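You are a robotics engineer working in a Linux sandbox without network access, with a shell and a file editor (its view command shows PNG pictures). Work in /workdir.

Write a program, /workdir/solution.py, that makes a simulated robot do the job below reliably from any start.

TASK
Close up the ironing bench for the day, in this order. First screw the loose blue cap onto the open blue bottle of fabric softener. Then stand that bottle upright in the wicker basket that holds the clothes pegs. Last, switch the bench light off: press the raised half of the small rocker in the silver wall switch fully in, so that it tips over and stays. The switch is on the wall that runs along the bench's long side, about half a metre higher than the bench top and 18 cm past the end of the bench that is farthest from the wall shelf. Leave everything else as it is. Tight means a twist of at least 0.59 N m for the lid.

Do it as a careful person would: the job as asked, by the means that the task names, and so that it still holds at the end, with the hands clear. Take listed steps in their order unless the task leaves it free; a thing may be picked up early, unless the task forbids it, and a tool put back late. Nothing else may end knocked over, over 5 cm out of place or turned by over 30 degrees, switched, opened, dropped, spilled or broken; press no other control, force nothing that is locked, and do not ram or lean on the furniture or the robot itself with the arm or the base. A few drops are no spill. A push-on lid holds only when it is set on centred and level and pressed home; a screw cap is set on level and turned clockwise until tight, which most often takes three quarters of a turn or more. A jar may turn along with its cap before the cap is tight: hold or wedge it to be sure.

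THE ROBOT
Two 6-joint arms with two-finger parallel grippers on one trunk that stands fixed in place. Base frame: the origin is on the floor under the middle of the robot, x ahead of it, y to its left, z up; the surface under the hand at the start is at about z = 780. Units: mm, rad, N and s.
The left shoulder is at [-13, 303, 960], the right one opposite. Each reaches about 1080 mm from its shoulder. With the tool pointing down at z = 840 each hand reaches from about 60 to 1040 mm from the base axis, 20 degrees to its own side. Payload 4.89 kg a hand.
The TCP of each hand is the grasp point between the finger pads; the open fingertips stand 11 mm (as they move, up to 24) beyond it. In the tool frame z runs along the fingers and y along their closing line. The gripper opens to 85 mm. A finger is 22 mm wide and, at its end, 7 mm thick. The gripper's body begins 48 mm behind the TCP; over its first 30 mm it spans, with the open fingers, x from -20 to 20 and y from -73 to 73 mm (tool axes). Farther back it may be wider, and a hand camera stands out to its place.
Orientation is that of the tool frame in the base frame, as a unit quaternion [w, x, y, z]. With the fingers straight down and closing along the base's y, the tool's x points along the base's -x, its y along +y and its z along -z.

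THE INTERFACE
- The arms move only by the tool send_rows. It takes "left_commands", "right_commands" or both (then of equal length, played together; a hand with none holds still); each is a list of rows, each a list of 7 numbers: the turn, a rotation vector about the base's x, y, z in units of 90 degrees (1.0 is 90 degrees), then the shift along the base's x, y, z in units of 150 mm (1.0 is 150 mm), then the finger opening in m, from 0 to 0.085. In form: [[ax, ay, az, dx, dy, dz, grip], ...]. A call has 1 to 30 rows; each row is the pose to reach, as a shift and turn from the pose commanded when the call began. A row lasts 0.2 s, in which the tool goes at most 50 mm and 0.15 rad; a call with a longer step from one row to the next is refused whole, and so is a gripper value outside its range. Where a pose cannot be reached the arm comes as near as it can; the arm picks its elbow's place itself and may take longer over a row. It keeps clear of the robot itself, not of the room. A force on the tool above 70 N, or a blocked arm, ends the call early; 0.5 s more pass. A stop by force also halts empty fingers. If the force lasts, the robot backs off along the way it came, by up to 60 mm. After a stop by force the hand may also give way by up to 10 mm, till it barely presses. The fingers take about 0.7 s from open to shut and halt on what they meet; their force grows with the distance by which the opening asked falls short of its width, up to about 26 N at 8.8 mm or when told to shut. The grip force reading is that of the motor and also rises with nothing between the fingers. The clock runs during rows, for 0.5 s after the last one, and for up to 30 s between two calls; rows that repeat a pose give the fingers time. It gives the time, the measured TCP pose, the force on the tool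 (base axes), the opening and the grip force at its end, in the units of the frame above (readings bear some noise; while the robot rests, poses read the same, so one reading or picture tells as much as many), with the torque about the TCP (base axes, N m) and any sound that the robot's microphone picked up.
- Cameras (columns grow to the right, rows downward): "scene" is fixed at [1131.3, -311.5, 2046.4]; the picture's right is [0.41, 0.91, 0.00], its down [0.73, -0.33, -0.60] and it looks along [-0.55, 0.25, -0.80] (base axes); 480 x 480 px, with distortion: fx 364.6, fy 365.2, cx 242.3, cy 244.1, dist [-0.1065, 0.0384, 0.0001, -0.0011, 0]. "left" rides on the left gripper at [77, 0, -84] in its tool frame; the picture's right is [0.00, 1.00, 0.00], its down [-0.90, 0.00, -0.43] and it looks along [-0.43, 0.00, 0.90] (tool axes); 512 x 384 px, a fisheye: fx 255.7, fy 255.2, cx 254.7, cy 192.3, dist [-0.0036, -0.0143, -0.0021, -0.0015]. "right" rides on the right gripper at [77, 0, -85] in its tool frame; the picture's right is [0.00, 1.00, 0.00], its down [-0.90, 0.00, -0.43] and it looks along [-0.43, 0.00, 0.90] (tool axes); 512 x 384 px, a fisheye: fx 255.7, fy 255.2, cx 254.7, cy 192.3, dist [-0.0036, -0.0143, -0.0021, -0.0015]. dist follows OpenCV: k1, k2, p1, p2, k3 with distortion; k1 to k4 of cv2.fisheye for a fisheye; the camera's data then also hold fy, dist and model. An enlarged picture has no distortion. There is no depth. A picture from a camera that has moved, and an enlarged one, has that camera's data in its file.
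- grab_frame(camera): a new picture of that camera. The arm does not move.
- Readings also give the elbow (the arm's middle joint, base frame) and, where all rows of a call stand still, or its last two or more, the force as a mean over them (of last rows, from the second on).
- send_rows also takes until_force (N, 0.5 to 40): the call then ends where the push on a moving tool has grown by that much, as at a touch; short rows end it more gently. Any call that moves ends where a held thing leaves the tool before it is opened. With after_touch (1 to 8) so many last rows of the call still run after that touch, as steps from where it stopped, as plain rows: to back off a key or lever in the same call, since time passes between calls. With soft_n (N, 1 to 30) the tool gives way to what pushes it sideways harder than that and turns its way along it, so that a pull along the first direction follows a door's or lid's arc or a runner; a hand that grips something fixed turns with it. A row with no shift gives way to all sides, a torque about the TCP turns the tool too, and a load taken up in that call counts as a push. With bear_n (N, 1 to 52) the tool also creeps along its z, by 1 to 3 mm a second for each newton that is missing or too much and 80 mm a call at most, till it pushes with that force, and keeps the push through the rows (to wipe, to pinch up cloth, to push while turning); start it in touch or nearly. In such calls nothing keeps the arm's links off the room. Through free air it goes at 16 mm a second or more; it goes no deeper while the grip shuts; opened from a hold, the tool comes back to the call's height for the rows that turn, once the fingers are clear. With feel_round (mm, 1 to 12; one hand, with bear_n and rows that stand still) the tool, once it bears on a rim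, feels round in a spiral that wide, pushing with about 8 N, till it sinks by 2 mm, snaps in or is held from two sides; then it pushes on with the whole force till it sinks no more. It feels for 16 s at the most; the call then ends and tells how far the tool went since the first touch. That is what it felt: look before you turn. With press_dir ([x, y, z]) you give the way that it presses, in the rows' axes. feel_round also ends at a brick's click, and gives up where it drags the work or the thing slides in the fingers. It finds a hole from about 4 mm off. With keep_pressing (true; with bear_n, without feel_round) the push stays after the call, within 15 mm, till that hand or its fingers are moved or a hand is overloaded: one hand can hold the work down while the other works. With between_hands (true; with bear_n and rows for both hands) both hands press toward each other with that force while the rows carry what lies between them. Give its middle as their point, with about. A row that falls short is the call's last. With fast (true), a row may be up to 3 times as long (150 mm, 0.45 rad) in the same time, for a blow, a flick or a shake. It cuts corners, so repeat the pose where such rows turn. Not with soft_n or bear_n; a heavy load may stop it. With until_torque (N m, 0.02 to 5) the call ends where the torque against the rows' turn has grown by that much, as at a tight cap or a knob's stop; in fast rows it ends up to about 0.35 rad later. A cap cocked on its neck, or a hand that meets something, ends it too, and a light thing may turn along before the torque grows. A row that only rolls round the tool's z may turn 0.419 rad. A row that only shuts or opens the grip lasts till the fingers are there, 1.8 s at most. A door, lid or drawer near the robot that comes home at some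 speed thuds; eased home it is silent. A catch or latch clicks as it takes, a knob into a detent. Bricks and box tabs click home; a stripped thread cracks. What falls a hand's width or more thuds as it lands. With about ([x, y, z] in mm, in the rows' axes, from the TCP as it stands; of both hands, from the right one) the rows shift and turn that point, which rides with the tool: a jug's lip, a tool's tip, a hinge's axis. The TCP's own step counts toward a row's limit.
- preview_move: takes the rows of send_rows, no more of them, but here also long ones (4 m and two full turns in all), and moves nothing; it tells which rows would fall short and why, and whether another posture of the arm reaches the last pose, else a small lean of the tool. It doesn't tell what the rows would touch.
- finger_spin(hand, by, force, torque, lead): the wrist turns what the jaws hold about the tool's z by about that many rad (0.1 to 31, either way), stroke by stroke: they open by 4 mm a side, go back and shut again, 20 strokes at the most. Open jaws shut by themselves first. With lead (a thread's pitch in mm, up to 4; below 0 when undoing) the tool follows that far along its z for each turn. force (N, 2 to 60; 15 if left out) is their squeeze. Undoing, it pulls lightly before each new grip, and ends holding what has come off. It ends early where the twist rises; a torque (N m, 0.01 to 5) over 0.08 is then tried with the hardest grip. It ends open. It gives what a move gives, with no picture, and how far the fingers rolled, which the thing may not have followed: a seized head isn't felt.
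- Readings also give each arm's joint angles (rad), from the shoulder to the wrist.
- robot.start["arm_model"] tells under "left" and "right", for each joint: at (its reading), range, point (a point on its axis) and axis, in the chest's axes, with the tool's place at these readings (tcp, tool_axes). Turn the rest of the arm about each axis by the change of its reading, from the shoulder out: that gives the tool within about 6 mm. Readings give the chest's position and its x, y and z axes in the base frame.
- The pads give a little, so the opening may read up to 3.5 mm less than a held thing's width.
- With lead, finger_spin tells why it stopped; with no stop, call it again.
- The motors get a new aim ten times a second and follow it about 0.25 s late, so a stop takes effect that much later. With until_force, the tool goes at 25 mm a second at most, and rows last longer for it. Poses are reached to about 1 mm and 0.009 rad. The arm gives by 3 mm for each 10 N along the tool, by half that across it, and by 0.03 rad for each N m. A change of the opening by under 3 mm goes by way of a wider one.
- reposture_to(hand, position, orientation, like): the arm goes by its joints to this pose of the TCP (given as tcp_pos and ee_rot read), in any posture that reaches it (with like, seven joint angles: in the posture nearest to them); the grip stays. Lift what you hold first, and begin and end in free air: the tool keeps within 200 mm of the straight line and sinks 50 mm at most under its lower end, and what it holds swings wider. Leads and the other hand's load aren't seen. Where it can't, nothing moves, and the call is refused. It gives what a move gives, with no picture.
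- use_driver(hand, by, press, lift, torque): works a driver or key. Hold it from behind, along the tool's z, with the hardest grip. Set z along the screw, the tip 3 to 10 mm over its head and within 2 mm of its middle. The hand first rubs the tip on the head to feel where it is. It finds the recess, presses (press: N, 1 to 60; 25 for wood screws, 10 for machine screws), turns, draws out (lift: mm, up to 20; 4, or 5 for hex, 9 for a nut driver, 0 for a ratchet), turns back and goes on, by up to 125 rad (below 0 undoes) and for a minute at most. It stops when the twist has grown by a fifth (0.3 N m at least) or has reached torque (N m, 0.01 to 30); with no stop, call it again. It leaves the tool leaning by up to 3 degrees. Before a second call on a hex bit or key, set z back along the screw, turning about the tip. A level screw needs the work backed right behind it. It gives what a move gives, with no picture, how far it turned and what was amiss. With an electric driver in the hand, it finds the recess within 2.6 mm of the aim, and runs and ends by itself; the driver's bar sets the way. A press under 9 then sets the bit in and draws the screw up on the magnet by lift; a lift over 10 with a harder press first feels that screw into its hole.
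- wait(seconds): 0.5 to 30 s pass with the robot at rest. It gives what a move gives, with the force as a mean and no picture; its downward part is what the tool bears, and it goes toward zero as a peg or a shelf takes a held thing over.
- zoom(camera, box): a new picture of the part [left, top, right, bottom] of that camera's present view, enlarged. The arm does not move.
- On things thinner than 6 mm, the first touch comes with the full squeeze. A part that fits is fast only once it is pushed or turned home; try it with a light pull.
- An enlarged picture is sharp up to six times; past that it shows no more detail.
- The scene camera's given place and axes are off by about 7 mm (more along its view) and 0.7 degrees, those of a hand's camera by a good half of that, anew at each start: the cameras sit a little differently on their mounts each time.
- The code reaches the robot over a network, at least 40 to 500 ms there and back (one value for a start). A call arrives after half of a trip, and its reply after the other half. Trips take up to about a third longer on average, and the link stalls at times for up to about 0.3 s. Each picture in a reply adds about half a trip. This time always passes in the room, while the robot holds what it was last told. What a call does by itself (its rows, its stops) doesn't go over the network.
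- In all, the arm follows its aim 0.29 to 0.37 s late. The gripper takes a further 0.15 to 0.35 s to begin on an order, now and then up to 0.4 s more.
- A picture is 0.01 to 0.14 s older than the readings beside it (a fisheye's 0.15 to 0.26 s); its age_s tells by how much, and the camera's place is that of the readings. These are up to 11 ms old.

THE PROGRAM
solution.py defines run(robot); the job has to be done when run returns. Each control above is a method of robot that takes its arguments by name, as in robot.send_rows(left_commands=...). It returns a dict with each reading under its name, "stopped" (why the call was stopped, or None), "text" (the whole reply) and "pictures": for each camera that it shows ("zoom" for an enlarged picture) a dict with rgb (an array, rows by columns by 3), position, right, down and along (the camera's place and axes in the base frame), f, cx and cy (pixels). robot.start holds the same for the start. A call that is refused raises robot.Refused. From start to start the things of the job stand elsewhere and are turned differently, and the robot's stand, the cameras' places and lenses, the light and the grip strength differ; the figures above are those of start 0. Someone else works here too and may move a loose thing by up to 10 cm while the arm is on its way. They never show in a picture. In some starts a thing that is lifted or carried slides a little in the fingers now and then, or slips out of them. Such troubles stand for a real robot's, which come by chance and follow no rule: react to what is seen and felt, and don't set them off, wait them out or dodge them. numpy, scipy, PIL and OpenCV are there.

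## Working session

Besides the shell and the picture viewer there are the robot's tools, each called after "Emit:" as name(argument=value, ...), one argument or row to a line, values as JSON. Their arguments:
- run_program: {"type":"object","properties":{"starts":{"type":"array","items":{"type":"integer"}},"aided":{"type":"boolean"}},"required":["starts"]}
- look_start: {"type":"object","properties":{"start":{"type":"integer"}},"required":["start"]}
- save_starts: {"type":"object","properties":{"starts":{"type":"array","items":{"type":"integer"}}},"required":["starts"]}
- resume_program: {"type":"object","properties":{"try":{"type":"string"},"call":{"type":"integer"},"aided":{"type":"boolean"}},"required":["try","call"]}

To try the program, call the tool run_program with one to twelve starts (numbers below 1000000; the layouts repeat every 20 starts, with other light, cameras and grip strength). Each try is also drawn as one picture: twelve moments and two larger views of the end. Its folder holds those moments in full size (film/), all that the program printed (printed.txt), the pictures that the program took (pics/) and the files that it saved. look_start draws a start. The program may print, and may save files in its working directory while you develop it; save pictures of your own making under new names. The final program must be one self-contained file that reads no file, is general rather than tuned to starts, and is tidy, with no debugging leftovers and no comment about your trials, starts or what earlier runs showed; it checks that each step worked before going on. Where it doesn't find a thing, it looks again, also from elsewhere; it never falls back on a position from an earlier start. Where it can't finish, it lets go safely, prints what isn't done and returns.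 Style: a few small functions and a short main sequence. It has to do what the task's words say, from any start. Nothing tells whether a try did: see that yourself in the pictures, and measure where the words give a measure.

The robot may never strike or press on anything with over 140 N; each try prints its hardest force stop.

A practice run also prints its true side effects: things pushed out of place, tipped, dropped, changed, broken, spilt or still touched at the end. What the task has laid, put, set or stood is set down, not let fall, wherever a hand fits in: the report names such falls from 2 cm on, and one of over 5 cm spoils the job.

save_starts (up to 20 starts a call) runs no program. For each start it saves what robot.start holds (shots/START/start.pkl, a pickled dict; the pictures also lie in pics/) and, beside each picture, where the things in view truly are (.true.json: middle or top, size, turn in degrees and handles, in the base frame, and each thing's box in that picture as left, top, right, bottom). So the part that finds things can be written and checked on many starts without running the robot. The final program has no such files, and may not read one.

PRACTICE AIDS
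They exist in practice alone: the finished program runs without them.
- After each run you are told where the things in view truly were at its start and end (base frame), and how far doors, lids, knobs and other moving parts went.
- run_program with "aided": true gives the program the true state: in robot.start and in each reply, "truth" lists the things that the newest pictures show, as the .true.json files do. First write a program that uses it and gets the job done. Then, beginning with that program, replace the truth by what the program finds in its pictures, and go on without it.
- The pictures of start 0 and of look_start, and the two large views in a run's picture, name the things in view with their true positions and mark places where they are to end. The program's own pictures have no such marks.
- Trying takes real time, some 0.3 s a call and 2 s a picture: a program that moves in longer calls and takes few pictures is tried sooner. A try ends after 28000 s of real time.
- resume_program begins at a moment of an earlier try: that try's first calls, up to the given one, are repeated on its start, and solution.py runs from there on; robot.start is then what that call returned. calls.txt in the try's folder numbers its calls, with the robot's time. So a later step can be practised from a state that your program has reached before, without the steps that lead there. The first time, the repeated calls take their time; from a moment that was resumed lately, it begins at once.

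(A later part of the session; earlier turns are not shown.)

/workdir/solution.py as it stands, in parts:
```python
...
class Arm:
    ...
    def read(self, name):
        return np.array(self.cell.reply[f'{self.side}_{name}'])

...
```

```bash
cd /workdir && cat build.sh && ./build.sh final && wc -l solution.py && python -c "import ast;ast.parse(open('solution.py').read())" && sed -n 1,420p solution.py
```

```text
#!/bin/bash
cd /workdir; cat src/a_see.py src/b_move.py src/c_job.py > dev/sol.py
if [ "$1" = final ]; then cp dev/sol.py solution.py; else cat dev/sol.py $1 dev/log.py > solution.py; fi
1125 solution.py
"""Close up the ironing bench: cap the softener, stand it in the basket, switch the light off.

Lengths are in mm and angles in degrees, in the base frame.
A thing's place is [x, y, z of its foot, yaw].
A tool pose is [x, y, z, heading, tilt, yaw]: the fingers lean from straight down by tilt
toward heading, and yaw is the hand's unwrapped turn about the vertical.
"""
from functools import partial
from itertools import islice, product, takewhile, tee

import cv2
import numpy as np
from scipy.spatial.distance import cdist
from scipy.spatial.transform import Rotation

UP = np.array([0., 0., 1.])

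# The bench, measured along the wall from the switch and out from the switch's face.
WOOD_Z, PAD_Z, SWITCH_Z = 780, 787, 1320
BENCH_END, PAD_END = 180, 195
WALL, PAD_BACK, PAD_FRONT, BENCH_FRONT = -12, 22, 532, 800

# Shapes, as sections of (height, half length, half width, squareness).
BOTTLE = [(0, 53, 30, 2.6), (8, 56, 33, 2.6), (53, 56, 33, 2.6), (93, 50, 30, 2.6),
          (140, 56, 32, 2.6), (167, 56, 33, 2.5), (196, 39, 26, 2.7), (215, 26, 26, 2),
          (230, 22, 22, 2), (240, 22, 22, 2)]
CAPPED = BOTTLE[:-1] + [(231, 25, 25, 2), (267, 24, 24, 2)]
CAP = [(0, 25, 25, 2), (35, 24.5, 24.5, 2)]
BASKET = [(0, 112, 77, 9), (84, 130, 95, 9)]
NECK_TOP, CAP_SEAT, LABEL_TOP = 263, 234, 140   # heights over the bottle's foot
PEG_TOP = 18                                    # height over the basket's foot

# The hand in tool axes and the robot's mast, as balls of (x, y, z, radius).
HAND = np.array([(0, 0, -90, 42), (0, 0, -140, 42), (0, 0, -190, 48), (0, 0, -250, 62),
                 (77, 0, -90, 34), (0, 54, -58, 21), (0, -54, -58, 21)], float)
MAST = np.array([(-60, 0, z, 35) for z in range(830, 1500, 60)] + [(-60, 0, 1550, 115)], float)
CAMERA = np.array([77, 0, -84])
FINGERTIP = np.array([(x, y, 24) for x in (-11, 11) for y in (-7, 7)], float)

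TILTS = 0, 15, 30, 45, 60, 70
LOW, HIGH = 8, 125                              # heights of a carried thing: over the bench, over a rim
SWAY = 160                                      # mm at the foot of a hanging bottle for each N m
TIGHT, AIMED_TWIST = .59, .82                   # N m


class Trouble(Exception):
    """A step did not go as it should."""


# ---------------------------------------------------------------- geometry

def level(angle):
    """The horizontal unit vector at this angle."""
    angle = np.radians(angle)
    return np.stack([np.cos(angle), np.sin(angle), np.zeros_like(angle)], -1)


def bearing(vector):
    return np.degrees(np.arctan2(vector[..., 1], vector[..., 0]))


def wrap(angle, period=360):
    return (angle + period / 2) % period - period / 2


def dot(a, b):
    return np.sum(a * b, -1)


def apart(a, b):
    """The horizontal distance between two points."""
    return np.linalg.norm(a[..., :2] - b[..., :2], axis=-1)


def rings(shape, place, count=36):
    """The sections of a shape that stands at a place, as rings of points."""
    z, length, width, power = np.array(shape, float).T[..., None]
    x, y, _ = level(np.arange(count) * 360 / count).T
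    scale = (abs(x) ** power + abs(y) ** power) ** (-1 / power)
    local = np.stack(np.broadcast_arrays(length * x * scale, width * y * scale, z), -1)
    return place[:3] + local @ [level(place[3]), level(place[3] + 90), UP]


class Bench:
    """The bench's frame: along the wall from the switch, out from the wall, and up."""

    def __init__(self, origin, angle):
        self.origin, self.angle = origin, angle
        self.axes = np.array([level(angle), level(angle - 90), UP])

    def point(self, along, out, z):
        return self.origin + np.stack(np.broadcast_arrays(along, out, z), -1) @ self.axes

    def local(self, points):
        return np.moveaxis((points[..., :3] - self.origin) @ self.axes.T, -1, 0)


# ---------------------------------------------------------------- pictures

def project(picture, points):
    """The pixels at which points show."""
    axes = np.array([picture['right'], picture['down'], picture['along']])
    seen = (points - picture['position']) @ axes.T
    radius = np.hypot(seen[..., 0], seen[..., 1]) + 1e-9
    angle = np.arctan2(radius, seen[..., 2])
    k = picture.get('dist', np.zeros(4))
    if picture.get('model') == 'fisheye':
        off = np.minimum(angle, 1.4)
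    else:
        off, k = np.tan(np.minimum(angle, 1.4)), k[:2]
    off = off * np.polyval([*k[::-1], 1], off ** 2)
    focal = [picture['f'], picture.get('fy', picture['f'])]
    return seen[..., :2] * (off / radius)[..., None] * focal + [picture['cx'], picture['cy']]


def sample(picture, image, grid):
    """An image's values at a grid of points."""
    pixels = project(picture, grid).astype(np.float32)
    return cv2.remap(image, pixels, None, cv2.INTER_LINEAR)


def pixels_per_mm(picture, point):
    return picture['f'] / np.linalg.norm(point[:3] - picture['position'])


def blur(image, sigma):
    return cv2.GaussianBlur(image.astype(np.float32), (0, 0), max(sigma, .4))


def colours(picture):
    return cv2.split(blur(picture['rgb'], .7))


def warmth(picture):
    red, _, blue = colours(picture)
    return (red - blue) / (red + blue + 20)


def blueness(picture, scale):
    """1 on deep blue plastic, 0 elsewhere."""
    red, green, blue = colours(picture)
    lead = np.minimum(blue - red, 1.5 * (blue - green) - np.maximum(green - red, 0))
    return np.clip(lead / (blue + 15) * 8 - .3, 0, 1)


def relief(picture, scale, fine, coarse):
    """How much lighter each pixel is than its surroundings."""
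    light = np.log(picture['rgb'].mean(-1) + 10)
    return blur(light, fine * scale) - blur(light, max(coarse * scale, 1.2))


def wickerness(picture, scale):
    """1 on brown, finely patterned surfaces, 0 elsewhere."""
    pattern = np.minimum(abs(relief(picture, scale, .7, 2.5)), .06)
    return (np.clip(blur(pattern, 3 * scale) * 50 - .9, 0, 1)
            * np.clip(blur(warmth(picture), 2 * scale) * 12 - .8, 0, 1))


def silhouette(picture, sections):
    """The mask of a solid that is given as a stack of rings."""
    mask = np.zeros(picture['rgb'].shape[:2], np.uint8)
    pixels = np.round(project(picture, sections) * 16).astype(np.int32)
    for lower in range(max(len(pixels) - 1, 1)):
        hull = cv2.convexHull(pixels[lower:lower + 2].reshape(-1, 2))
        cv2.fillConvexPoly(mask, hull, 1, shift=4)
    return mask


def covered(image, mask):
    return cv2.mean(image, mask)[0] * cv2.countNonZero(mask)


def climb(score, start, steps, halvings=6):
    """The best score near a start and its state, by a pattern search."""
    state = np.array(start, float)
    best = score(state)
    moves = [sign * move for move in np.diag(steps) if move.any() for sign in (1, -1)]
    for size in .5 ** np.arange(halvings):
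        for _ in range(12):
            before = best
            for move in moves:
                value = score(state + size * move)
                if value > best:
                    best, state = value, state + size * move
            if best == before:
                break
    return best, state


def best_of(results):
    return max(results, key=lambda result: result[0])


def match_bench(pictures):
    """The frame in which the cream pad and the bare wood beside it fit the pictures best."""
    pads, woods = [], []
    for picture in pictures:
        red, green, blue = colours(picture)
        cream = (2 * green - red - blue) / (red + green + blue + 60)
        pads.append(np.clip((cream - np.median(cream[green > 50])) * 80, 0, 1) * (green > 50))
        woods.append(np.clip(warmth(picture), 0, .4) * (red < 2 * green))

    def match(angle, cell):
        along, out = np.meshgrid(np.arange(60, 760, cell), np.arange(-60, 900, cell))
        pad = (along > PAD_END) & (out > PAD_BACK) & (out < PAD_FRONT)
        wood = (along > BENCH_END) & (out > PAD_FRONT) & (out < BENCH_FRONT)
        frame, span = Bench(np.array([650., 0, 0]), angle), np.arange(-950., 950, cell)
        grid, scores = frame.point(*np.meshgrid(span, span), PAD_Z), 0
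        for images, area in (pads, pad), (woods, wood):
            plan = sum(sample(picture, image, grid) for picture, image in zip(pictures, images))
            edges = area - blur(area, 4)
            scores += cv2.matchTemplate(plan, edges, cv2.TM_CCORR) / abs(edges).sum()
        _, score, _, (column, row) = cv2.minMaxLoc(scores / len(pictures))
        return score, Bench(frame.point(span[column] - 60, span[row] + 60, 0), angle)

    rough = best_of(match(angle, 16) for angle in range(-180, 180, 4))[1].angle
    return best_of(match(angle, 4) for angle in rough + np.arange(-3, 3.1, .5))


def likely_place(picture, bench, shape, evidence, hidden):
    """The spot on the bench where a picture shows most of a thing's colour."""
    grid = bench.point(*np.meshgrid(np.arange(BENCH_END, 950, 6), np.arange(40, BENCH_FRONT, 6)), PAD_Z)
    image = evidence(picture, pixels_per_mm(picture, grid.mean((0, 1))))
    for sections in hidden:
        image[cv2.dilate(silhouette(picture, sections), np.ones((9, 9))) > 0] = 0
    heights = np.linspace(.15, .95, 6) * shape[-1][0]
    votes = blur(sum(sample(picture, image, grid + z * UP) for z in heights), shape[0][2] / 9)
    return np.array([*grid.reshape(-1, 3)[votes.argmax()], 0])


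def match_shape(picture, shape, evidence, guess, hidden=(), free=(1, 1, 0), strictness=2):
    """How well a shape's outline matches the picture, up to 1, and the place that fits best."""
    scale = pixels_per_mm(picture, guess)
    shown = np.ones(picture['rgb'].shape[:2], np.uint8)
    for sections in hidden:
        shown[silhouette(picture, sections) > 0] = 0
    image = (evidence(picture, scale) - .3) * shown
    for_it, against_it = image.clip(0, 1), strictness * image.clip(-1, 0)
    unlabelled = [section for section in shape if section[0] >= LABEL_TOP] or shape

    def score(place):
        return (covered(for_it, silhouette(picture, rings(shape, place)))
                + covered(against_it, silhouette(picture, rings(unlabelled, place))))

    steps = 10 * np.array([*free, 0 if shape[0][1] == shape[0][2] else 1.6])
    yaws = (0, 45, 90, 135) if steps[3] else (0,)
    place = best_of(climb(score, [*guess[:3], yaw], steps, 3) for yaw in yaws)[1]
    place = climb(score, place, steps / 5, 4)[1]
    mask = silhouette(picture, rings(shape, place))
    border = cv2.dilate(mask, np.ones((3, 3)), iterations=int(8 * scale) + 1) - mask
    return cv2.mean(image, mask & shown)[0] - cv2.mean(image, border & shown)[0], place


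def match_mouth(picture, bottle):
    """The bottle's place, refined by the edge of its mouth as seen from above."""
    light = np.log(colours(picture)[2] + 10)

    def score(place):
        inner, outer = sample(picture, light, rings([(240, r, r, 2) for r in (21, 22.6)], place, 90))
        return np.tanh(4 * (outer - inner)).mean()

    places = [bottle + [x, y, 0, 0] for x, y in product(np.arange(-6, 6.1, .75), repeat=2)]
    return climb(score, max(places, key=score), [.4, .4, 0, 0], 3)


def match_switch(picture, bench):
    """How well the switch matches the picture, its raised half (1 upper, -1 lower) and its rocker's middle."""
    guess = bench.point(0, 0, SWITCH_Z)
    scale = pixels_per_mm(picture, guess)
    image = relief(picture, scale, .7, 3) / scale ** 2
    axes = np.array([bench.axes[0], (picture['position'] - guess) * scale / picture['f'], UP])
    side, end = np.array([-1, 1, 1, -1]), np.array([-1, -1, 1, 1])

    def score(shift, raised=1):
        along, out, z = bench.local(guess + shift @ axes)
        plate = [bench.point(along + 42.5 * side, out - depth, z + 42.5 * end) for depth in (10, 5)]
        rocker = [bench.point(along + 21.5 * side, out + np.where(end > 0, rise, -5), z + 27.5 * raised * part)
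                  for part, rise in ((-1, -2), (0, -2), (1, 4.7))]
        return sum(covered(image, silhouette(picture, np.array(solid))) for solid in (plate, rocker))

    starts = sorted(product(range(-44, 45, 4), range(-30, 31, 15), range(-72, 73, 4)), key=score)[-8:]
    rough = best_of(climb(score, start, [3, 6, 3]) for start in starts)[1]
    quality, shift, raised = best_of((*climb(partial(score, raised=half), rough + [0, nearer, 0], [3, 6, 3]), half)
                                     for nearer, half in product(range(-12, 13, 6), (1, -1)))
    return quality, raised, guess + shift @ axes


# ---------------------------------------------------------------- arms

def pose(point, heading, tilt=0, roll=0):
    return np.array([*point[:3], heading, tilt, heading + roll], float)


def attitude(poses):
    heading, tilt, yaw = poses[..., 3], poses[..., 4], poses[..., 5]
    return Rotation.from_euler('ZYZ', np.stack([heading, 180 - tilt, heading - yaw], -1), degrees=True)


def shifted(start, shift=(0, 0, 0), turn=0):
    return start + [*shift, 0, 0, turn]


def at_height(start, z):
    return shifted(start, (z - start[2]) * UP)


def backed(start, distance):
    """The pose drawn back along the fingers."""
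    return shifted(start, attitude(start).apply([0, 0, -distance]))


def line(corners, step=40, turn=7.5):
    """Poses in short steps from the first of these poses through the others."""
    poses = []
    for start, end in zip(np.array(corners[:-1]), np.array(corners[1:])):
        if min(start[4], end[4]) < 3:
            start[3] = end[3] = max(start, end, key=lambda corner: corner[4])[3]
        way = end - start
        swing = way[3] * 2 * np.sin(np.radians(max(start[4], end[4])) / 2)
        count = int(max(np.linalg.norm(way[:3]) / step, (np.hypot(swing, way[4]) + abs(way[5])) / turn))
        poses.extend(np.linspace(start, end, count + 2)[1:])
    return np.array(poses)


def gap(balls, others):
    balls = balls.reshape(-1, 4)
    return (cdist(balls[:, :3], others[:, :3]) - balls[:, 3:] - others[:, 3]).min()


class Arm:
    """One arm: its readings, what it can reach clear of the room, and its moves."""

    UPPER, FORE, OFFSET, WRIST, TOOL = 425, 392, 134, 100, 242

    def __init__(self, cell, side):
        self.cell, self.side, self.sign = cell, side, 1 if side == 'left' else -1
        self.base = np.add(cell.reply['arm_model'][side]['point'][0], cell.reply['chest position'])
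        self.start = self.aim = self.measured()
        self.home = shifted(self.start, -40 * UP)
        self.opening, self.engaged, self.camera_error = 85, False, np.zeros(3)
        self.load, self.load_depth, self.way_back = None, 0, []

    def read(self, name):
        return np.array(self.cell.reply[f'{self.side}_{name}'])

    def measured(self):
        turn = Rotation.from_quat(np.roll(self.read('ee_rot'), -1))
        fingers, joints = turn.apply(UP), np.degrees(self.read('joint angles'))
        unrolled = pose(self.read('tcp_pos'), bearing(fingers), np.degrees(np.arccos(min(1, -fingers[2]))))
        yaw = unrolled[5] - (attitude(unrolled).inv() * turn).as_rotvec(degrees=True)[2]
        near = self.sign * (joints[6] - joints[0])
        return np.array([*unrolled[:5], near + wrap(yaw - near)])

    def facing(self, point):
        """The heading of the arm's plane when its wrist is over a point."""
        skew = np.arcsin(np.minimum(self.OFFSET / apart(point, self.base), 1))
        return bearing(point[..., :3] - self.base) + self.sign * np.degrees(skew)

    def posture(self, poses):
        """The least slack in the joints (0 at a limit, 1 safely inside), and balls that cover the arm."""
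        axes = attitude(poses).as_matrix()
        fingers = axes[..., 2]
        wrist = poses[:, :3] - self.TOOL * fingers
        ahead, left = level(self.facing(wrist)), level(self.facing(wrist) + 90)
        link = np.cross(fingers, left)
        link /= np.linalg.norm(link, axis=-1, keepdims=True)
        knuckle = wrist - self.WRIST * link
        end = knuckle + self.sign * self.OFFSET * left
        span = np.linalg.norm(end - self.base, axis=-1)
        bend = np.arccos(np.clip((span ** 2 - self.UPPER ** 2 - self.FORE ** 2)
                                 / (2 * self.UPPER * self.FORE), -1, 1))
        lean = (np.arctan2(dot(end - self.base, ahead), end[:, 2] - self.base[2])
                - np.arcsin(self.FORE * np.sin(bend) / span))
        elbow = self.base + self.UPPER * (np.sin(lean)[:, None] * ahead + np.cos(lean)[:, None] * UP)
        pitch = lean + bend + np.arctan2(link[:, 2], dot(link, ahead))
        roll = np.degrees(np.arccos(np.clip(-dot(link, axes[..., 0]), -1, 1)))
        outward = self.sign * dot(fingers, left)
        slack = np.min([(806 - span) / 12, (span - 250) / 12, (2.15 - abs(pitch - 1.55)) / .1, (170 - roll) / 3,
                        (.76 - outward) / .04, (outward + .9) / .04, (apart(wrist, self.base) - 165) / 20,
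                        200 - abs(poses[:, 5] - self.facing(wrist))])
        joints = np.concatenate([np.linspace(self.base + 0 * elbow, elbow, 6) - self.sign * self.OFFSET * left,
                                 np.linspace(elbow, end, 7), [knuckle]]).swapaxes(0, 1)
        half = 25 if self.load else self.opening / 2
        hand = np.vstack([HAND] + [[(0, side * (half + 4), 5, 14), (0, side * (half + 16), -27, 19)]
                                   for side in (1, -1)])
        centres = np.hstack([joints, poses[:, None, :3] + hand[:, :3] @ axes.swapaxes(1, 2)])
        radii = np.broadcast_to([70] * 7 + [50] * 5 + [60] * 2 + [*hand[:, 3]], centres.shape[:2])
        return slack, np.dstack([centres, radii])

    def margin(self, corners, obstacles, spare=0):
        """The least room along these poses, in joint slack or in cm from wall, bench and obstacles."""
        slack, balls = self.posture(line([corners[0], *corners], 25, 10))
        if slack < spare - 1:
            return slack - spare
        _, out, z = self.cell.bench.local(balls) - balls[..., 3]
        room = min((out - np.where(z < 940, PAD_BACK + 20, WALL + 4)).min(), z.min() - WOOD_Z,
                   out[:, :-4].min() - WALL - 20, z[:, :-4].min() - PAD_Z - 15, gap(balls, obstacles))
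        return min(slack - spare, room / 10)

    def fits(self, corners, obstacles, spare=1):
        return self.margin(corners, obstacles, spare) > 0

    def rows(self, poses):
        """Poses as rows from the present aim, with turns that run on past half a circle."""
        quats = np.vstack([[0, 0, 0, 1], (attitude(poses) * attitude(self.aim).inv()).as_quat()])
        quats = quats[1:] * np.cumprod(np.sign(dot(quats[1:], quats[:-1])))[:, None]
        sine = np.linalg.norm(quats[:, :3], axis=1, keepdims=True) + 1e-12
        turns = quats[:, :3] / sine * np.arctan2(sine, quats[:, 3:]) * 4 / np.pi
        rows = np.c_[turns, (poses[:, :3] - self.aim[:3]) / 150, np.full(len(poses), self.opening / 1000)]
        return {f'{self.side}_commands': rows.tolist()}

    def send(self, poses, **limits):
        """Play poses as rows. True if one of the given limits ended them."""
        for first in range(0, len(poses), 30):
            part = np.array(poses[first:first + 30])
            reply = self.cell.reply = self.cell.robot.send_rows(**self.rows(part), **limits)
            self.aim = self.measured() if reply['stopped'] or 'bear_n' in limits else part[-1]
            if 'out of reach' in reply['text'] or reply['stopped'] and not limits:
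                raise Trouble(reply['stopped'] or f'the {self.side} arm fell short')
            if reply['stopped']:
```

```bash
cd /workdir && sed -n 420,800p solution.py
```

```text
            if reply['stopped']:
                return True
        return False

    def move(self, *corners, step=40, **limits):
        return self.send([*line([self.aim, *corners], step)] + [corners[-1]] * 3, **limits)

    def grip(self, opening):
        """Open or shut the fingers, and give the width at which they halt."""
        self.opening = opening
        self.send([self.aim] * 4)
        return self.read('grip_width')

    def detours(self, goal):
        """Lists of poses by way of which a goal might be reached: plain ones first, then random ones."""
        start, end = (at_height(p, max(p[2], 1140)) for p in (self.aim, goal))
        outs = [[], [start]] + [[backed(self.aim, distance)] for distance in (100, 200)]
        ins = [[], [end], [backed(goal, 100)]]
        for middle, first, last in product([[], [self.home]], outs, ins):
            yield [*first, *middle, *last]
        chance = np.random.default_rng(0)
        for _, first, last in product(range(150), outs[:2], ins[:2]):
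            between = self.aim + chance.random(6) * (goal - self.aim)
            yield [*first, shifted(between, chance.normal(0, 90, 3)), *last]

    def travel(self, goal, without=()):
        """Go to a pose through free air, by the first way that is clear."""
        obstacles = self.cell.obstacles(self, without)
        needed = np.clip(self.margin([self.aim], obstacles) - .1, -2, 0)
        for detour in self.detours(goal):
            poses = line([self.aim, *detour, goal], 50, 20)
            if self.margin(poses, obstacles) > needed:
                spread = poses[np.unique(np.linspace(0, len(poses) - 1, 30).astype(int))]
                if 'would fall short' not in self.cell.robot.preview_move(**self.rows(spread))['text']:
                    return self.move(*detour, goal)
        raise Trouble(f'the {self.side} arm finds no clear way')

    def park(self):
        if not np.allclose(self.aim, self.home):
            self.travel(self.home)

    def camera(self):
        """The hand camera's data at the present pose."""
        start, now = self.cell.robot.start['pictures'][self.side], self.measured()
        turn = attitude(now) * attitude(self.start).inv()
        moved = {key: turn.apply(start[key]) for key in ('right', 'down', 'along')}
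        return {**start, **moved, 'position': now[:3] + turn.apply(start['position'] - self.start[:3])}

    def close_up(self, points):
        picture = self.cell.zoom(self.side, self.camera(), points)
        return {**picture, 'position': picture['position'] - attitude(self.aim).apply(self.camera_error)}


# ---------------------------------------------------------------- the cell and its things

class Thing:
    def __init__(self, name, shape, evidence, least_match, grip_height=None):
        self.name, self.shape, self.evidence = name, shape, evidence
        self.least_match, self.grip_height, self.place = least_match, grip_height, None

    def outline(self, place):
        """The widest section of the thing at a place."""
        return rings([max(self.shape, key=lambda section: section[1])], place, 72)[0, :, :2]

    def surround(self, place, margin):
        """Points round the thing at a place, however it is turned."""
        radius = max(np.hypot(s[1], s[2]) if s[3] > 4 else s[1] for s in self.shape) + margin
        return rings([(z, radius, radius, 2) for z in (0, self.shape[-1][0])], place, 8)

    def balls(self, place):
        solid = CAPPED if self.shape is BOTTLE else self.shape
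        points = rings(solid, place, 120 // len(solid)).reshape(-1, 3)
        return np.c_[points, np.full(len(points), 12)]


class Cell:
    """The robot, the bench and the latest known places of the things on it."""

    def __init__(self, robot):
        self.robot, self.reply, self.bench = robot, robot.start, None
        self.arms = Arm(self, 'left'), Arm(self, 'right')
        self.bottle = Thing('bottle', BOTTLE, blueness, .4, 245)
        self.cap = Thing('cap', CAP, blueness, .4, 29)
        self.basket = Thing('basket', BASKET, wickerness, .28)
        self.things = [self.bottle, self.basket, self.cap]
        self.lit_brightness, self.rocker_clicked = None, False

    def nearest_first(self, point):
        return sorted(self.arms, key=lambda arm: apart(arm.base, point))

    def others(self, *things):
        """The things that stand on the bench, but for these."""
        return [thing for thing in self.things
                if thing.place is not None and thing not in [*things, *(arm.load for arm in self.arms)]]

    def ground(self, thing, place):
        """The height of what a thing at a place stands on."""
        if self.basket in self.others(thing):
            rim = self.basket.outline(self.basket.place).astype(np.float32)
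            if cv2.pointPolygonTest(rim, tuple(place[:2]), False) > 0:
                return PAD_Z + PEG_TOP
        return PAD_Z if self.bench.local(place)[1] < PAD_FRONT else WOOD_Z

    def obstacles(self, arm, without=(), other_pose=None):
        """Balls over the mast, the other arm and the things."""
        other = self.arms[arm is self.arms[0]]
        balls = other.posture(np.array([other.aim if other_pose is None else other_pose]))[1][0]
        return np.vstack([np.vstack([MAST, balls]) + [0, 0, 0, 20]]
                         + [thing.balls(thing.place) for thing in self.others(*without)])

    def room_for(self, thing, place):
        """The distance from a thing at a place to the nearest other thing."""
        return min(cdist(thing.outline(place), other.outline(other.place)).min()
                   for other in self.others(thing))

    def frame(self, name):
        return self.robot.grab_frame(camera=name)['pictures'][name]

    def zoom(self, name, camera, points):
        pixels, size = project(camera, points.reshape(-1, 3)), np.array(camera['rgb'].shape[1::-1])
        low = np.clip(pixels.min(0), 0, size - 48).astype(int)
        high = np.clip(pixels.max(0), low + 48, size).astype(int)
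        return self.robot.zoom(camera=name, box=[*low.tolist(), *high.tolist()])['pictures']['zoom']

    def match(self, thing, picture, guess, hidden):
        """How well a thing shows near a guess (over 1 is enough), and its place."""
        guess = np.array([*guess[:2], self.ground(thing, guess)])
        quality, place = match_shape(picture, thing.shape, thing.evidence, guess, hidden)
        return quality / thing.least_match, place

    def spot(self, thing, picture):
        """Update a thing's place from a close view. False if it does not show there."""
        hidden = [] if thing is self.bottle else [rings(self.bottle.shape, self.bottle.place)]
        grade, place = self.match(thing, picture, thing.place, hidden)
        if grade > 1:
            thing.place = place
        return grade > 1

    def locate_bench(self):
        """Find the bench, turning the hand cameras for other views if need be. False if it does not show."""
        pictures = list(self.robot.start['pictures'].values())
        for turn in 30, -60, 30:
            quality, self.bench = match_bench(pictures)
            if quality > .12:
                return True
            for arm in self.arms:
                arm.move(shifted(arm.aim, turn=turn))
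            pictures = [self.frame(name) for name in self.robot.start['pictures']]
        return False

    def outlooks(self):
        """Names of cameras that overlook the bench: with the arms parked, then with each hand over it."""
        self.park()
        yield from ('scene', 'left', 'right')
        for arm in self.nearest_first(self.bench.point(550, 450, 0)):
            heading = bearing(self.bench.point(550, 450, 0) - arm.base)
            arm.travel(pose(arm.base + 660 * level(heading) + 300 * UP, heading, 20))
            yield arm.side
            self.park()

    def survey(self):
        """Find the loose things, each by its best match, looking from elsewhere until all show well."""
        grades = dict.fromkeys(self.things, 1)
        for name in self.outlooks():
            picture, hidden = self.frame(name), []
            for thing in self.things:
                guess = likely_place(picture, self.bench, thing.shape, thing.evidence, hidden)
                grade, place = self.match(thing, self.zoom(name, picture, thing.surround(guess, 60)), guess, hidden)
                if thing is self.bottle:
                    hidden = [rings(thing.shape, place)]
                if grade > grades[thing]:
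                    grades[thing], thing.place = grade, place
            if min(grades.values()) > 1.5:
                break
        self.park()
        for thing, grade in grades.items():
            if grade == 1:
                raise Trouble(f'the {thing.name} is not to be seen')

    def park(self):
        """Bring both arms home, first the one that has the clearer way."""
        for arm in sorted(self.arms, key=lambda arm: -arm.margin([arm.aim, arm.home], self.obstacles(arm))):
            arm.park()


# ---------------------------------------------------------------- picking up and setting down

def viewpoint(grasp):
    """Where the hand looks before a grasp: with fingers down, the camera is straight over the thing."""
    return shifted(backed(grasp, 90), attitude(grasp).apply([0 if grasp[4] else -77, 0, 0]))


def grasps(arm, thing, place, obstacles, tilts, rolls=(0, 30, -30, 60, -60, 90, -90)):
    """The poses from which the hand can look at a thing and take it by its round top."""
    for tilt, roll in product(tilts, rolls):
        grasp = pose(place[:3] + thing.grip_height * UP, arm.facing(place) + roll / (2 if tilt else 1), tilt)
        if arm.fits([viewpoint(grasp), backed(grasp, 75), grasp], obstacles):
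            yield grasp


def free_part(cell, thing, corners):
    """The steps along these places that keep a thing clear of the others, and whether that is all of them."""
    needed = np.clip(cell.room_for(thing, thing.place) - 4, 6, 20)
    steps = np.linspace(corners[:-1], corners[1:], 30, axis=1).reshape(-1, 4)
    free = list(takewhile(lambda step: cell.room_for(thing, step) > needed, steps))
    return free, len(free) == len(steps)


def low_tracks(cell, thing, goal, low):
    """Ways for a thing to a goal, as places with heights: just over the bench, straight or round other things."""
    place = thing.place
    aside = np.array([*level(bearing(goal - place) + 90), 0])
    bent = ([place + part * (goal - place) + bend * aside, goal]
            for bend, part in product((30, -30, 60, -60, 100, -100), (.25, .5, 0)))
    for corners in [[goal]] if free_part(cell, thing, [place, goal])[1] else bent:
        if cell.bench.local(corners[0])[1] < BENCH_FRONT - 70 and free_part(cell, thing, [place, *corners])[1]:
            yield [(corner, low) for corner in (place, *corners)]


def high_tracks(cell, thing, goal, low):
    """Ways for a thing to a goal over what lies between: rising just before it, or at once."""
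    place, high = thing.place, PAD_Z + HIGH
    for rise in [place, place, *free_part(cell, thing, [place, goal])[0]][-2], place:
        yield [(place, low), (rise, low), (rise, high), (goal, high)]


def carry_route(arm, thing, goals):
    """The poses that take a thing to the first goal within reach, by a low way if there is one, and that goal."""
    cell, place = arm.cell, thing.place
    obstacles = cell.obstacles(arm, [thing])
    options = list(grasps(arm, thing, place, obstacles, TILTS))
    for tracks, ends in zip((low_tracks, high_tracks), tee(goals if options else ())):
        for goal in ends:
            low = max(place[2], min(goal[2], PAD_Z)) + LOW
            for track, grasp in product(tracks(cell, thing, goal, low), options):
                changes = [place, *([x, y, z, yaw] for (x, y, _, yaw), z in track), goal] - place
                route = [grasp + [x, y, z, turn, 0, turn] for x, y, z, turn in changes]
                if arm.fits(route + [backed(route[-1], 85)], obstacles):
                    return route, goal
    raise Trouble(f'there is no way to move the {thing.name}')


def look_from_near(arm, thing, plan_grasp):
    """Bring the hand camera to a thing, following it if it has been moved."""
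    for _ in range(5):
        grasp, before = plan_grasp(), thing.place
        arm.travel(viewpoint(grasp))
        if not arm.cell.spot(thing, arm.close_up(thing.surround(before, 45))):
            arm.cell.survey()
        elif apart(thing.place, before) < 15:
            return
    raise Trouble(f'the hand camera does not find the {thing.name}')


def take(arm, thing, grasp):
    arm.travel(backed(grasp, 75), without=[thing])
    arm.engaged = True
    if arm.move(grasp, until_force=6):
        raise Trouble(f'the fingers met something on the way to the {thing.name}')
    if not 39 < arm.grip(0) < 58:
        raise Trouble(f'the fingers missed the {thing.name}')


def load_depth(arm, thing):
    """How far under the TCP the hand camera sees the held thing's foot."""
    tcp = arm.read('tcp_pos')
    picture = arm.close_up(rings([(z, 45, 45, 2) for z in (-30, 30)], np.array([*tcp, 0]), 8))
    guess = tcp - thing.grip_height * UP
    quality, place = match_shape(picture, thing.shape, thing.evidence, guess, free=UP, strictness=.6)
    if quality < .3 or arm.read('grip_width') < 30:
        raise Trouble(f'the {thing.name} is not in the hand')
    return tcp[2] - place[2]


def pick_up(arm, thing, grasp):
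    take(arm, thing, grasp)
    arm.load_depth = load_depth(arm, thing)
    arm.load, arm.way_back = thing, [grasp]


def slide(arm):
    """How far the held thing has slid down in the fingers."""
    return max(load_depth(arm, arm.load) - arm.load_depth, 0.)


def lift(arm, z):
    """Raise the hand to a height, and on by as much as its load has slid."""
    for _ in range(5):
        slid = slide(arm)
        if slid > 25:
            break
        if z + slid < arm.aim[2] + 2:
            return
        arm.move(at_height(arm.aim, z + slid), step=20)
    raise Trouble(f'the {arm.load.name} has slid too far in the fingers')


def glide(arm, goal):
    """Carry the load just over the bench: if it slips it only comes to stand, which halts the hand."""
    for _ in range(5):
        lift(arm, goal[2])
        if not arm.move(at_height(goal, arm.aim[2]), step=10, until_force=3):
            return
        arm.move(shifted(arm.aim, LOW * UP))
    raise Trouble(f'the {arm.load.name} keeps touching something')


def sway(arm):
    """How far to the side of the fingers a held bottle's foot hangs, from its torque."""
    return np.cross(arm.read('wrist_torque'), UP) * SWAY


def cross_rim(arm, start, goal):
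    """Lift the load straight up and bring its foot over the goal."""
    lift(arm, start[2])
    if np.linalg.norm(sway(arm)) > 25:
        raise Trouble(f'the {arm.load.name} hangs aslant')
    arm.way_back.insert(0, at_height(arm.way_back[0], arm.aim[2]))
    arm.move(at_height(goal, arm.aim[2]), step=20)
    arm.way_back.insert(0, arm.aim)
    if np.linalg.norm(sway(arm)) > 10:
        arm.move(shifted(arm.aim, -sway(arm).clip(-35, 35)), step=10)


def set_down(arm, z, leeway):
    """Lower the load until two touches agree that it stands, with the hand at about z, and open the hand."""
    arm.move(at_height(arm.aim, min(arm.aim[2] - 1, z + 6)), until_force=4)
    for _ in range(4):
        before = arm.aim[2]
        if not arm.move(at_height(arm.aim, z - 25), step=2.5, until_force=4) or arm.aim[2] > before - 3:
            break
    if not z - 24 < arm.aim[2] < z + leeway or arm.read('grip_width') < 30:
        raise Trouble(f'the {arm.load.name} did not come to stand where it should')
    arm.load = None
    arm.grip(85)


def let_go(arm):
    """Put back what the hand still carries, open the hand and draw it back."""
    if arm.load and arm.read('grip_width') > 30:
        for corner in arm.way_back[:-1]:
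            arm.travel(corner)
        set_down(arm, arm.way_back[-1][2], 50)
    if arm.engaged:
        arm.engaged, arm.load = False, None
        arm.grip(85)
        if arm.aim[2] < PAD_Z + 320:
            arm.move(backed(arm.aim, 130 if arm.aim[4] > 45 else 80), step=20)


def carry(arm, thing, goals):
    """Take a thing to the first reachable place that goals() gives, and set it down there."""
    look_from_near(arm, thing, lambda: carry_route(arm, thing, goals())[0][0])
    (grasp, raised, *corners, end), goal = carry_route(arm, thing, goals())
    pick_up(arm, thing, grasp)
    while corners and corners[0][2] == raised[2]:
        glide(arm, corners.pop(0))
    if corners:
        cross_rim(arm, *corners)
    set_down(arm, end[2] + slide(arm), 25)
    arm.move(backed(at_height(arm.aim, end[2]), 85), step=20)
    arm.engaged, thing.place = False, goal


# ---------------------------------------------------------------- the cap

def free_spots(cell, thing):
    """Level spots on the bench for a thing, the nearest first."""
    edge = max(section[1] for section in thing.shape) + 18
    outs = [*range(PAD_FRONT - edge, 200, -30), *range(PAD_FRONT + edge, BENCH_FRONT - 2 * edge, 30)]
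    points = [cell.bench.point(along, out, PAD_Z if out < PAD_FRONT else WOOD_Z)
              for along, out in product(range(PAD_END + edge + 15, 760, 30), outs)]
    points = [point for point in points if cell.ground(thing, point) <= PAD_Z]
    return sorted(points, key=lambda point: apart(point, thing.place))


def over_neck(capper, place, roll, height=NECK_TOP + 22):
    """The pose that holds the cap at a height over the foot of a bottle at a place."""
    return pose(place[:3] + (height + capper.cell.cap.grip_height) * UP, capper.facing(place), 0, roll)
```

```bash
cd /workdir && sed -n 800,1125p solution.py
```

```text
def neck_view(capper, place, roll):
    return viewpoint(pose(place[:3] + 245 * UP, capper.facing(place), 0, roll))


def holding_pose(capper, holder, place):
    """A pose that holds a bottle's flat sides and leaves the other hand room to work, or None."""
    cell = capper.cell
    heading = bearing(place[:3] - holder.base)
    heading += wrap(place[3] - heading, 180)
    work = [neck_view(capper, place, 90), over_neck(capper, place, 160),
            over_neck(capper, place, -160), neck_view(capper, place, -90)]
    for tilt in (60, 68, 50):
        hold = backed(pose(place[:3] + 146 * UP, heading, tilt), 30)
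        if (holder.posture(np.array([hold]))[0] > 1
                and holder.fits([backed(hold, 130), hold], cell.obstacles(holder, [cell.bottle], work[0]))
                and capper.fits(work, cell.obstacles(capper, [cell.bottle], hold))):
            return hold
    return None


def suits(capper, holder, place):
    """Whether a bottle at a place can be held and capped, and leaves the way to the loose cap free."""
    cell, cap = capper.cell, capper.cell.cap
    if cap not in cell.things:
        return holding_pose(capper, holder, place) is not None
    if apart(place, cap.place) < 150 or holding_pose(capper, holder, place) is None:
        return False
    others = cell.obstacles(capper, [cap, cell.bottle])
    tilts = [grasp[4] for grasp in islice(grasps(capper, cap, cap.place, others, TILTS), 1)]
    obstacles = np.vstack([others, cell.bottle.balls(place) + [0, 0, 0, 15]])
    return next(grasps(capper, cap, cap.place, obstacles, tilts), None) is not None


def work_places(capper, holder):
    """Places for the bottle that suit, with some room to spare."""
    cell, yaw = capper.cell, capper.cell.bottle.place[3]
    for point in free_spots(cell, cell.bottle):
        heading = bearing(point - holder.base)
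        for turn in sorted(wrap(heading + np.array([-24, -12, 0, 12, 24]) - yaw, 180), key=abs):
            place = np.array([*point, yaw + turn])
            around = [place + [*15 * level(heading + side), 0] for side in (0, 90, -90, 180)]
            if cell.room_for(cell.bottle, place) > 35 and all(suits(capper, holder, p) for p in around):
                yield place


def sight_neck(capper):
    """Update the bottle's place from straight above: by its outline and, if it is open, its mouth."""
    bottle = capper.cell.bottle
    picture = capper.close_up(rings([(165, 78, 78, 2)], bottle.place))
    if not capper.cell.spot(bottle, picture):
        raise Trouble('the bottle is not where it stood')
    quality, place = match_mouth(picture, bottle.place)
    if quality > .3 and bottle.shape is BOTTLE:
        bottle.place = place
    return bottle.place


def measure_neck(capper):
    """Sight the neck from opposite sides; the two differ by twice the error of the camera's mounting."""
    bottle, sightings = capper.cell.bottle, []
    for roll in -90, 90:
        capper.travel(neck_view(capper, bottle.place, roll))
        sightings.append(sight_neck(capper))
    error = (sightings[1] - sightings[0])[:3] / 2
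    if np.linalg.norm(error) > 13:
        raise Trouble('the bottle has been moved')
    capper.camera_error += attitude(capper.aim).inv().apply(error)
    bottle.place[:3] -= error


def ready_bottle(capper, holder):
    """Have the bottle stand where both hands can work on it, with its place measured."""
    cell, bottle = capper.cell, capper.cell.bottle
    for _ in range(3):
        if not suits(capper, holder, bottle.place):
            in_reach = list(grasps(capper, bottle, bottle.place, cell.obstacles(capper, [bottle]), TILTS))
            carry(capper if in_reach else holder, bottle, lambda: work_places(capper, holder))
            holder.park()
        measure_neck(capper)
        if suits(capper, holder, bottle.place):
            return
    raise Trouble('the bottle cannot be held where it stands')


def hold_bottle(capper, holder):
    """Hold the bottle by its flat sides, so that it cannot turn with the cap."""
    capper.travel(neck_view(capper, capper.cell.bottle.place, 90))
    place = sight_neck(capper)
    hold = holding_pose(capper, holder, place)
    if hold is None:
        raise Trouble('the bottle cannot be held where it stands')
    capper.travel(neck_view(capper, place, 90))
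    holder.travel(backed(hold, 130))
    holder.engaged = True
    for goal in backed(hold, 70), hold:
        if apart(sight_neck(capper), place) > 4 or holder.move(goal, until_force=5):
            raise Trouble('the bottle has been moved')
    if not 56 < holder.grip(0) < 70:
        raise Trouble('the fingers missed the bottle')
    sight_neck(capper)


def fetch_cap(capper):
    """Take the cap from straight above, after moving it nearer if need be."""
    cell, cap = capper.cell, capper.cell.cap

    def upright_grasp(place):
        rolls = (90, 60, 30, 0, 120, -30, -60, -90, 150, -120)
        return next(grasps(capper, cap, place, cell.obstacles(capper, [cap]), [0], rolls), None)

    def nearer():
        return (np.array([*point, 0]) for point in free_spots(cell, cap) if all(
            upright_grasp(point + spare * level(capper.facing(point))) is not None for spare in (35, 0, -25)))

    def plan_grasp():
        if upright_grasp(cap.place) is None:
            carry(capper, cap, nearer)
        return upright_grasp(cap.place)

    look_from_near(capper, cap, plan_grasp)
    pick_up(capper, cap, np.array([*cap.place[:3] + cap.grip_height * UP, *capper.aim[3:]]))
    capper.move(backed(capper.aim, 60), step=20)
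    capper.way_back.insert(0, capper.aim)


def seat_cap(capper):
    """Lower the held cap over the neck, feeling for it if the cap lands on the rim."""
    cell, bottle = capper.cell, capper.cell.bottle
    place = bottle.place[:3] + slide(capper) * UP
    above, seated = over_neck(capper, place, 160), over_neck(capper, place, 160, CAP_SEAT)
    capper.move(above, step=15)
    capper.move(shifted(seated, -10 * UP), until_force=3)
    for feel in dict(bear_n=8), dict(bear_n=10, feel_round=6), dict(bear_n=10, feel_round=10):
        if capper.aim[2] > seated[2] + 12:
            capper.send([capper.aim] * 10, **feel)
    if capper.aim[2] > seated[2] + 12 or capper.read('grip_width') < 44:
        capper.move(above, step=15)
        raise Trouble('the cap did not go over the neck')
    cell.things.remove(cell.cap)
    capper.load, bottle.shape, bottle.grip_height = None, CAPPED, 238


def tighten(capper):
    """Run the cap down its thread, gripping anew as needed, then twist in small steps until it is tight."""
    bottle = capper.cell.bottle
    wound_back = over_neck(capper, bottle.place, 160, CAP_SEAT)
    for stroke in range(4):
        if stroke or abs(capper.aim[2] - wound_back[2]) > 8:
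            capper.grip(85)
            take(capper, bottle, wound_back)
        if capper.move(np.array([*capper.aim[:5], wound_back[5] - 295]), bear_n=5, until_torque=.3):
            twist = 0
            while twist < AIMED_TWIST and capper.aim[5] > wound_back[5] - 322:
                capper.send([shifted(capper.aim, turn=-1.5)] * 2)
                twist = max(twist, capper.read('wrist_torque')[2])
            if twist > TIGHT * 1.15:
                return print(f'The cap is tight: {twist:.2f} N m.')
    raise Trouble('the cap did not get tight')


def screw_cap_on(cell):
    """Screw the cap onto the bottle."""
    cell.survey()
    loose = cell.cap in cell.things
    capper, holder = cell.nearest_first(cell.cap.place)
    ready_bottle(capper, holder)
    if loose:
        fetch_cap(capper)
    hold_bottle(capper, holder)
    if loose:
        seat_cap(capper)
    tighten(capper)


# ---------------------------------------------------------------- the basket

def sight_basket(arm):
    """Update the basket's place with the hand camera."""
    cell, basket = arm.cell, arm.cell.basket
    for _ in range(3):
        heading = bearing(basket.place[:3] - arm.base)
        reach = min(apart(basket.place, arm.base) - 40, 740)
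        arm.travel(pose(arm.base + reach * level(heading) + 230 * UP, heading))
        if cell.spot(basket, arm.close_up(basket.surround(basket.place, 40))):
            return
        cell.survey()
    raise Trouble('the hand camera does not find the basket')


def stand_in_basket(cell):
    """Stand the bottle upright in the basket."""
    bottle, basket = cell.bottle, cell.basket
    arm = cell.nearest_first(basket.place)[0]

    def middle():
        """Places on the layer of pegs; first those that lie across the basket, where many pegs bear the foot."""
        yaws = bottle.place[3] + np.arange(-45, 46, 15)
        yaws = sorted(yaws, key=lambda yaw: abs(abs(wrap(yaw - basket.place[3], 180)) - 50))
        return [np.array([*basket.place[:3] + PEG_TOP * UP, yaw]) for yaw in yaws]

    cell.survey()
    sight_basket(arm)
    carry(arm, bottle, middle)
    upright = cell.spot(bottle, arm.close_up(bottle.surround(bottle.place, 45)))
    sight_basket(arm)
    if not upright or apart(bottle.place, basket.place) > 30:
        raise Trouble('the bottle does not stand upright in the middle of the basket')
    print('The bottle stands in the basket.')


# ---------------------------------------------------------------- the switch

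def wall_leans(bench, rolls):
    """Headings, tilts and rolls of the hand toward the wall, the squarest first."""
    leans = product(bearing(-bench.axes[1]) + np.arange(-70, 71, 5), range(25, 71, 5), rolls)
    return sorted(leans, key=lambda lean: level(lean[0]) @ bench.axes[1] * level(lean[1])[1])


def pressing_pose(arm, point):
    """The squarest pose that puts the leading edge of the shut fingertips on a point of the wall."""
    out, obstacles = arm.cell.bench.axes[1], arm.cell.obstacles(arm)
    for lean in wall_leans(arm.cell.bench, [0, -30, 30]):
        corners = attitude(pose(point, *lean)).apply(FINGERTIP)
        touch = pose(point - np.average(corners, axis=0, weights=np.exp(-corners @ out / 2)), *lean)
        ready = shifted(touch, 35 * out)
        if arm.fits([ready, touch], obstacles, 1.5) and arm.fits([arm.home, ready], obstacles, 0):
            return touch
    raise Trouble('the switch is out of reach')


def switch_views(arm):
    """Poses from which the hand camera sees the switch past the fingers, well apart, the squarest first."""
    bench, obstacles = arm.cell.bench, arm.cell.obstacles(arm)
    options, sights = [], []
    for lean, side in product(wall_leans(bench, [0]), (-.5, .5)):
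        centred, sight = pose(bench.point(0, 0, SWITCH_Z), *lean), np.array([-.42, side, .76])
        options.append((attitude(centred).apply(sight),
                        shifted(centred, -attitude(centred).apply(CAMERA + 250 * sight))))
    for sight, view in sorted(options, key=lambda option: option[0] @ bench.axes[1]):
        if (all(sight @ other < .9 for other in sights) and arm.fits([view], obstacles, 2)
                and arm.fits([arm.home, view], obstacles, 0)):
            sights.append(sight)
            yield view


def sight_switch(arm):
    """The rocker's middle and its raised half, from the first view that shows them."""
    bench = arm.cell.bench
    around = bench.point(*np.meshgrid([-85, 85], 0, SWITCH_Z + np.array([-95, 95])))
    for view in switch_views(arm):
        arm.travel(view)
        quality, raised, middle = match_switch(arm.close_up(around), bench)
        if quality > 140:
            bench.origin = middle * (1 - UP)
            return middle, raised
    raise Trouble('the switch does not show')


def light_is_off(cell):
    """Whether the bench's pad has grown darker since the first such look, or the rocker has clicked."""
    picture = cell.frame('scene')
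    grid = cell.bench.point(*np.meshgrid(np.arange(400, 900, 10), np.arange(100, 500, 10)), PAD_Z)
    brightness = sample(picture, picture['rgb'], grid).mean()
    cell.lit_brightness = cell.lit_brightness or brightness
    return brightness < .75 * cell.lit_brightness or cell.rocker_clicked


def press(arm, point, force):
    """Press a point of the wall with the shut fingertips, up to a force, and draw back."""
    cell, out = arm.cell, arm.cell.bench.axes[1]
    touch = pressing_pose(arm, point)
    arm.travel(shifted(touch, 35 * out))
    arm.move(shifted(touch, -18 * out), step=2.5, until_force=force)
    cell.rocker_clicked = 'click' in cell.reply['text']
    arm.move(shifted(touch, 35 * out), step=15)


def switch_light_off(cell):
    """Switch the bench light off."""
    if not light_is_off(cell):
        arm = cell.nearest_first(cell.bench.origin)[0]
        arm.grip(0)
        middle, raised = sight_switch(arm)
        for height, force in (19, 10), (23, 18), (-19, 10):
            press(arm, middle + raised * height * UP, force)
            cell.park()
            if light_is_off(cell):
                break
        else:
            raise Trouble('the rocker did not tip over')
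    print('The light is off.')


# ---------------------------------------------------------------- the job

def clear_hands(cell):
    """Let go safely, the upper hand first, and park the arms."""
    for action in [partial(let_go, arm) for arm in sorted(cell.arms, key=lambda arm: -arm.aim[2])] + [cell.park]:
        try:
            action()
        except (Trouble, cell.robot.Refused) as trouble:
            print(f'While clearing the hands: {trouble}.')


def attempt(cell, step):
    """Do a step, and begin it anew after a trouble. True once it is done."""
    for _ in range(6):
        try:
            step(cell)
            return True
        except (Trouble, cell.robot.Refused) as trouble:
            print(f'Trouble: {trouble}.')
        finally:
            clear_hands(cell)
    return False


def run(robot):
    cell = Cell(robot)
    steps = [screw_cap_on, stand_in_basket, switch_light_off]
    if cell.locate_bench():
        while steps and attempt(cell, steps[0]):
            steps.pop(0)
    for step in steps:
        print('Not done:', step.__name__.replace('_', ' '))
```

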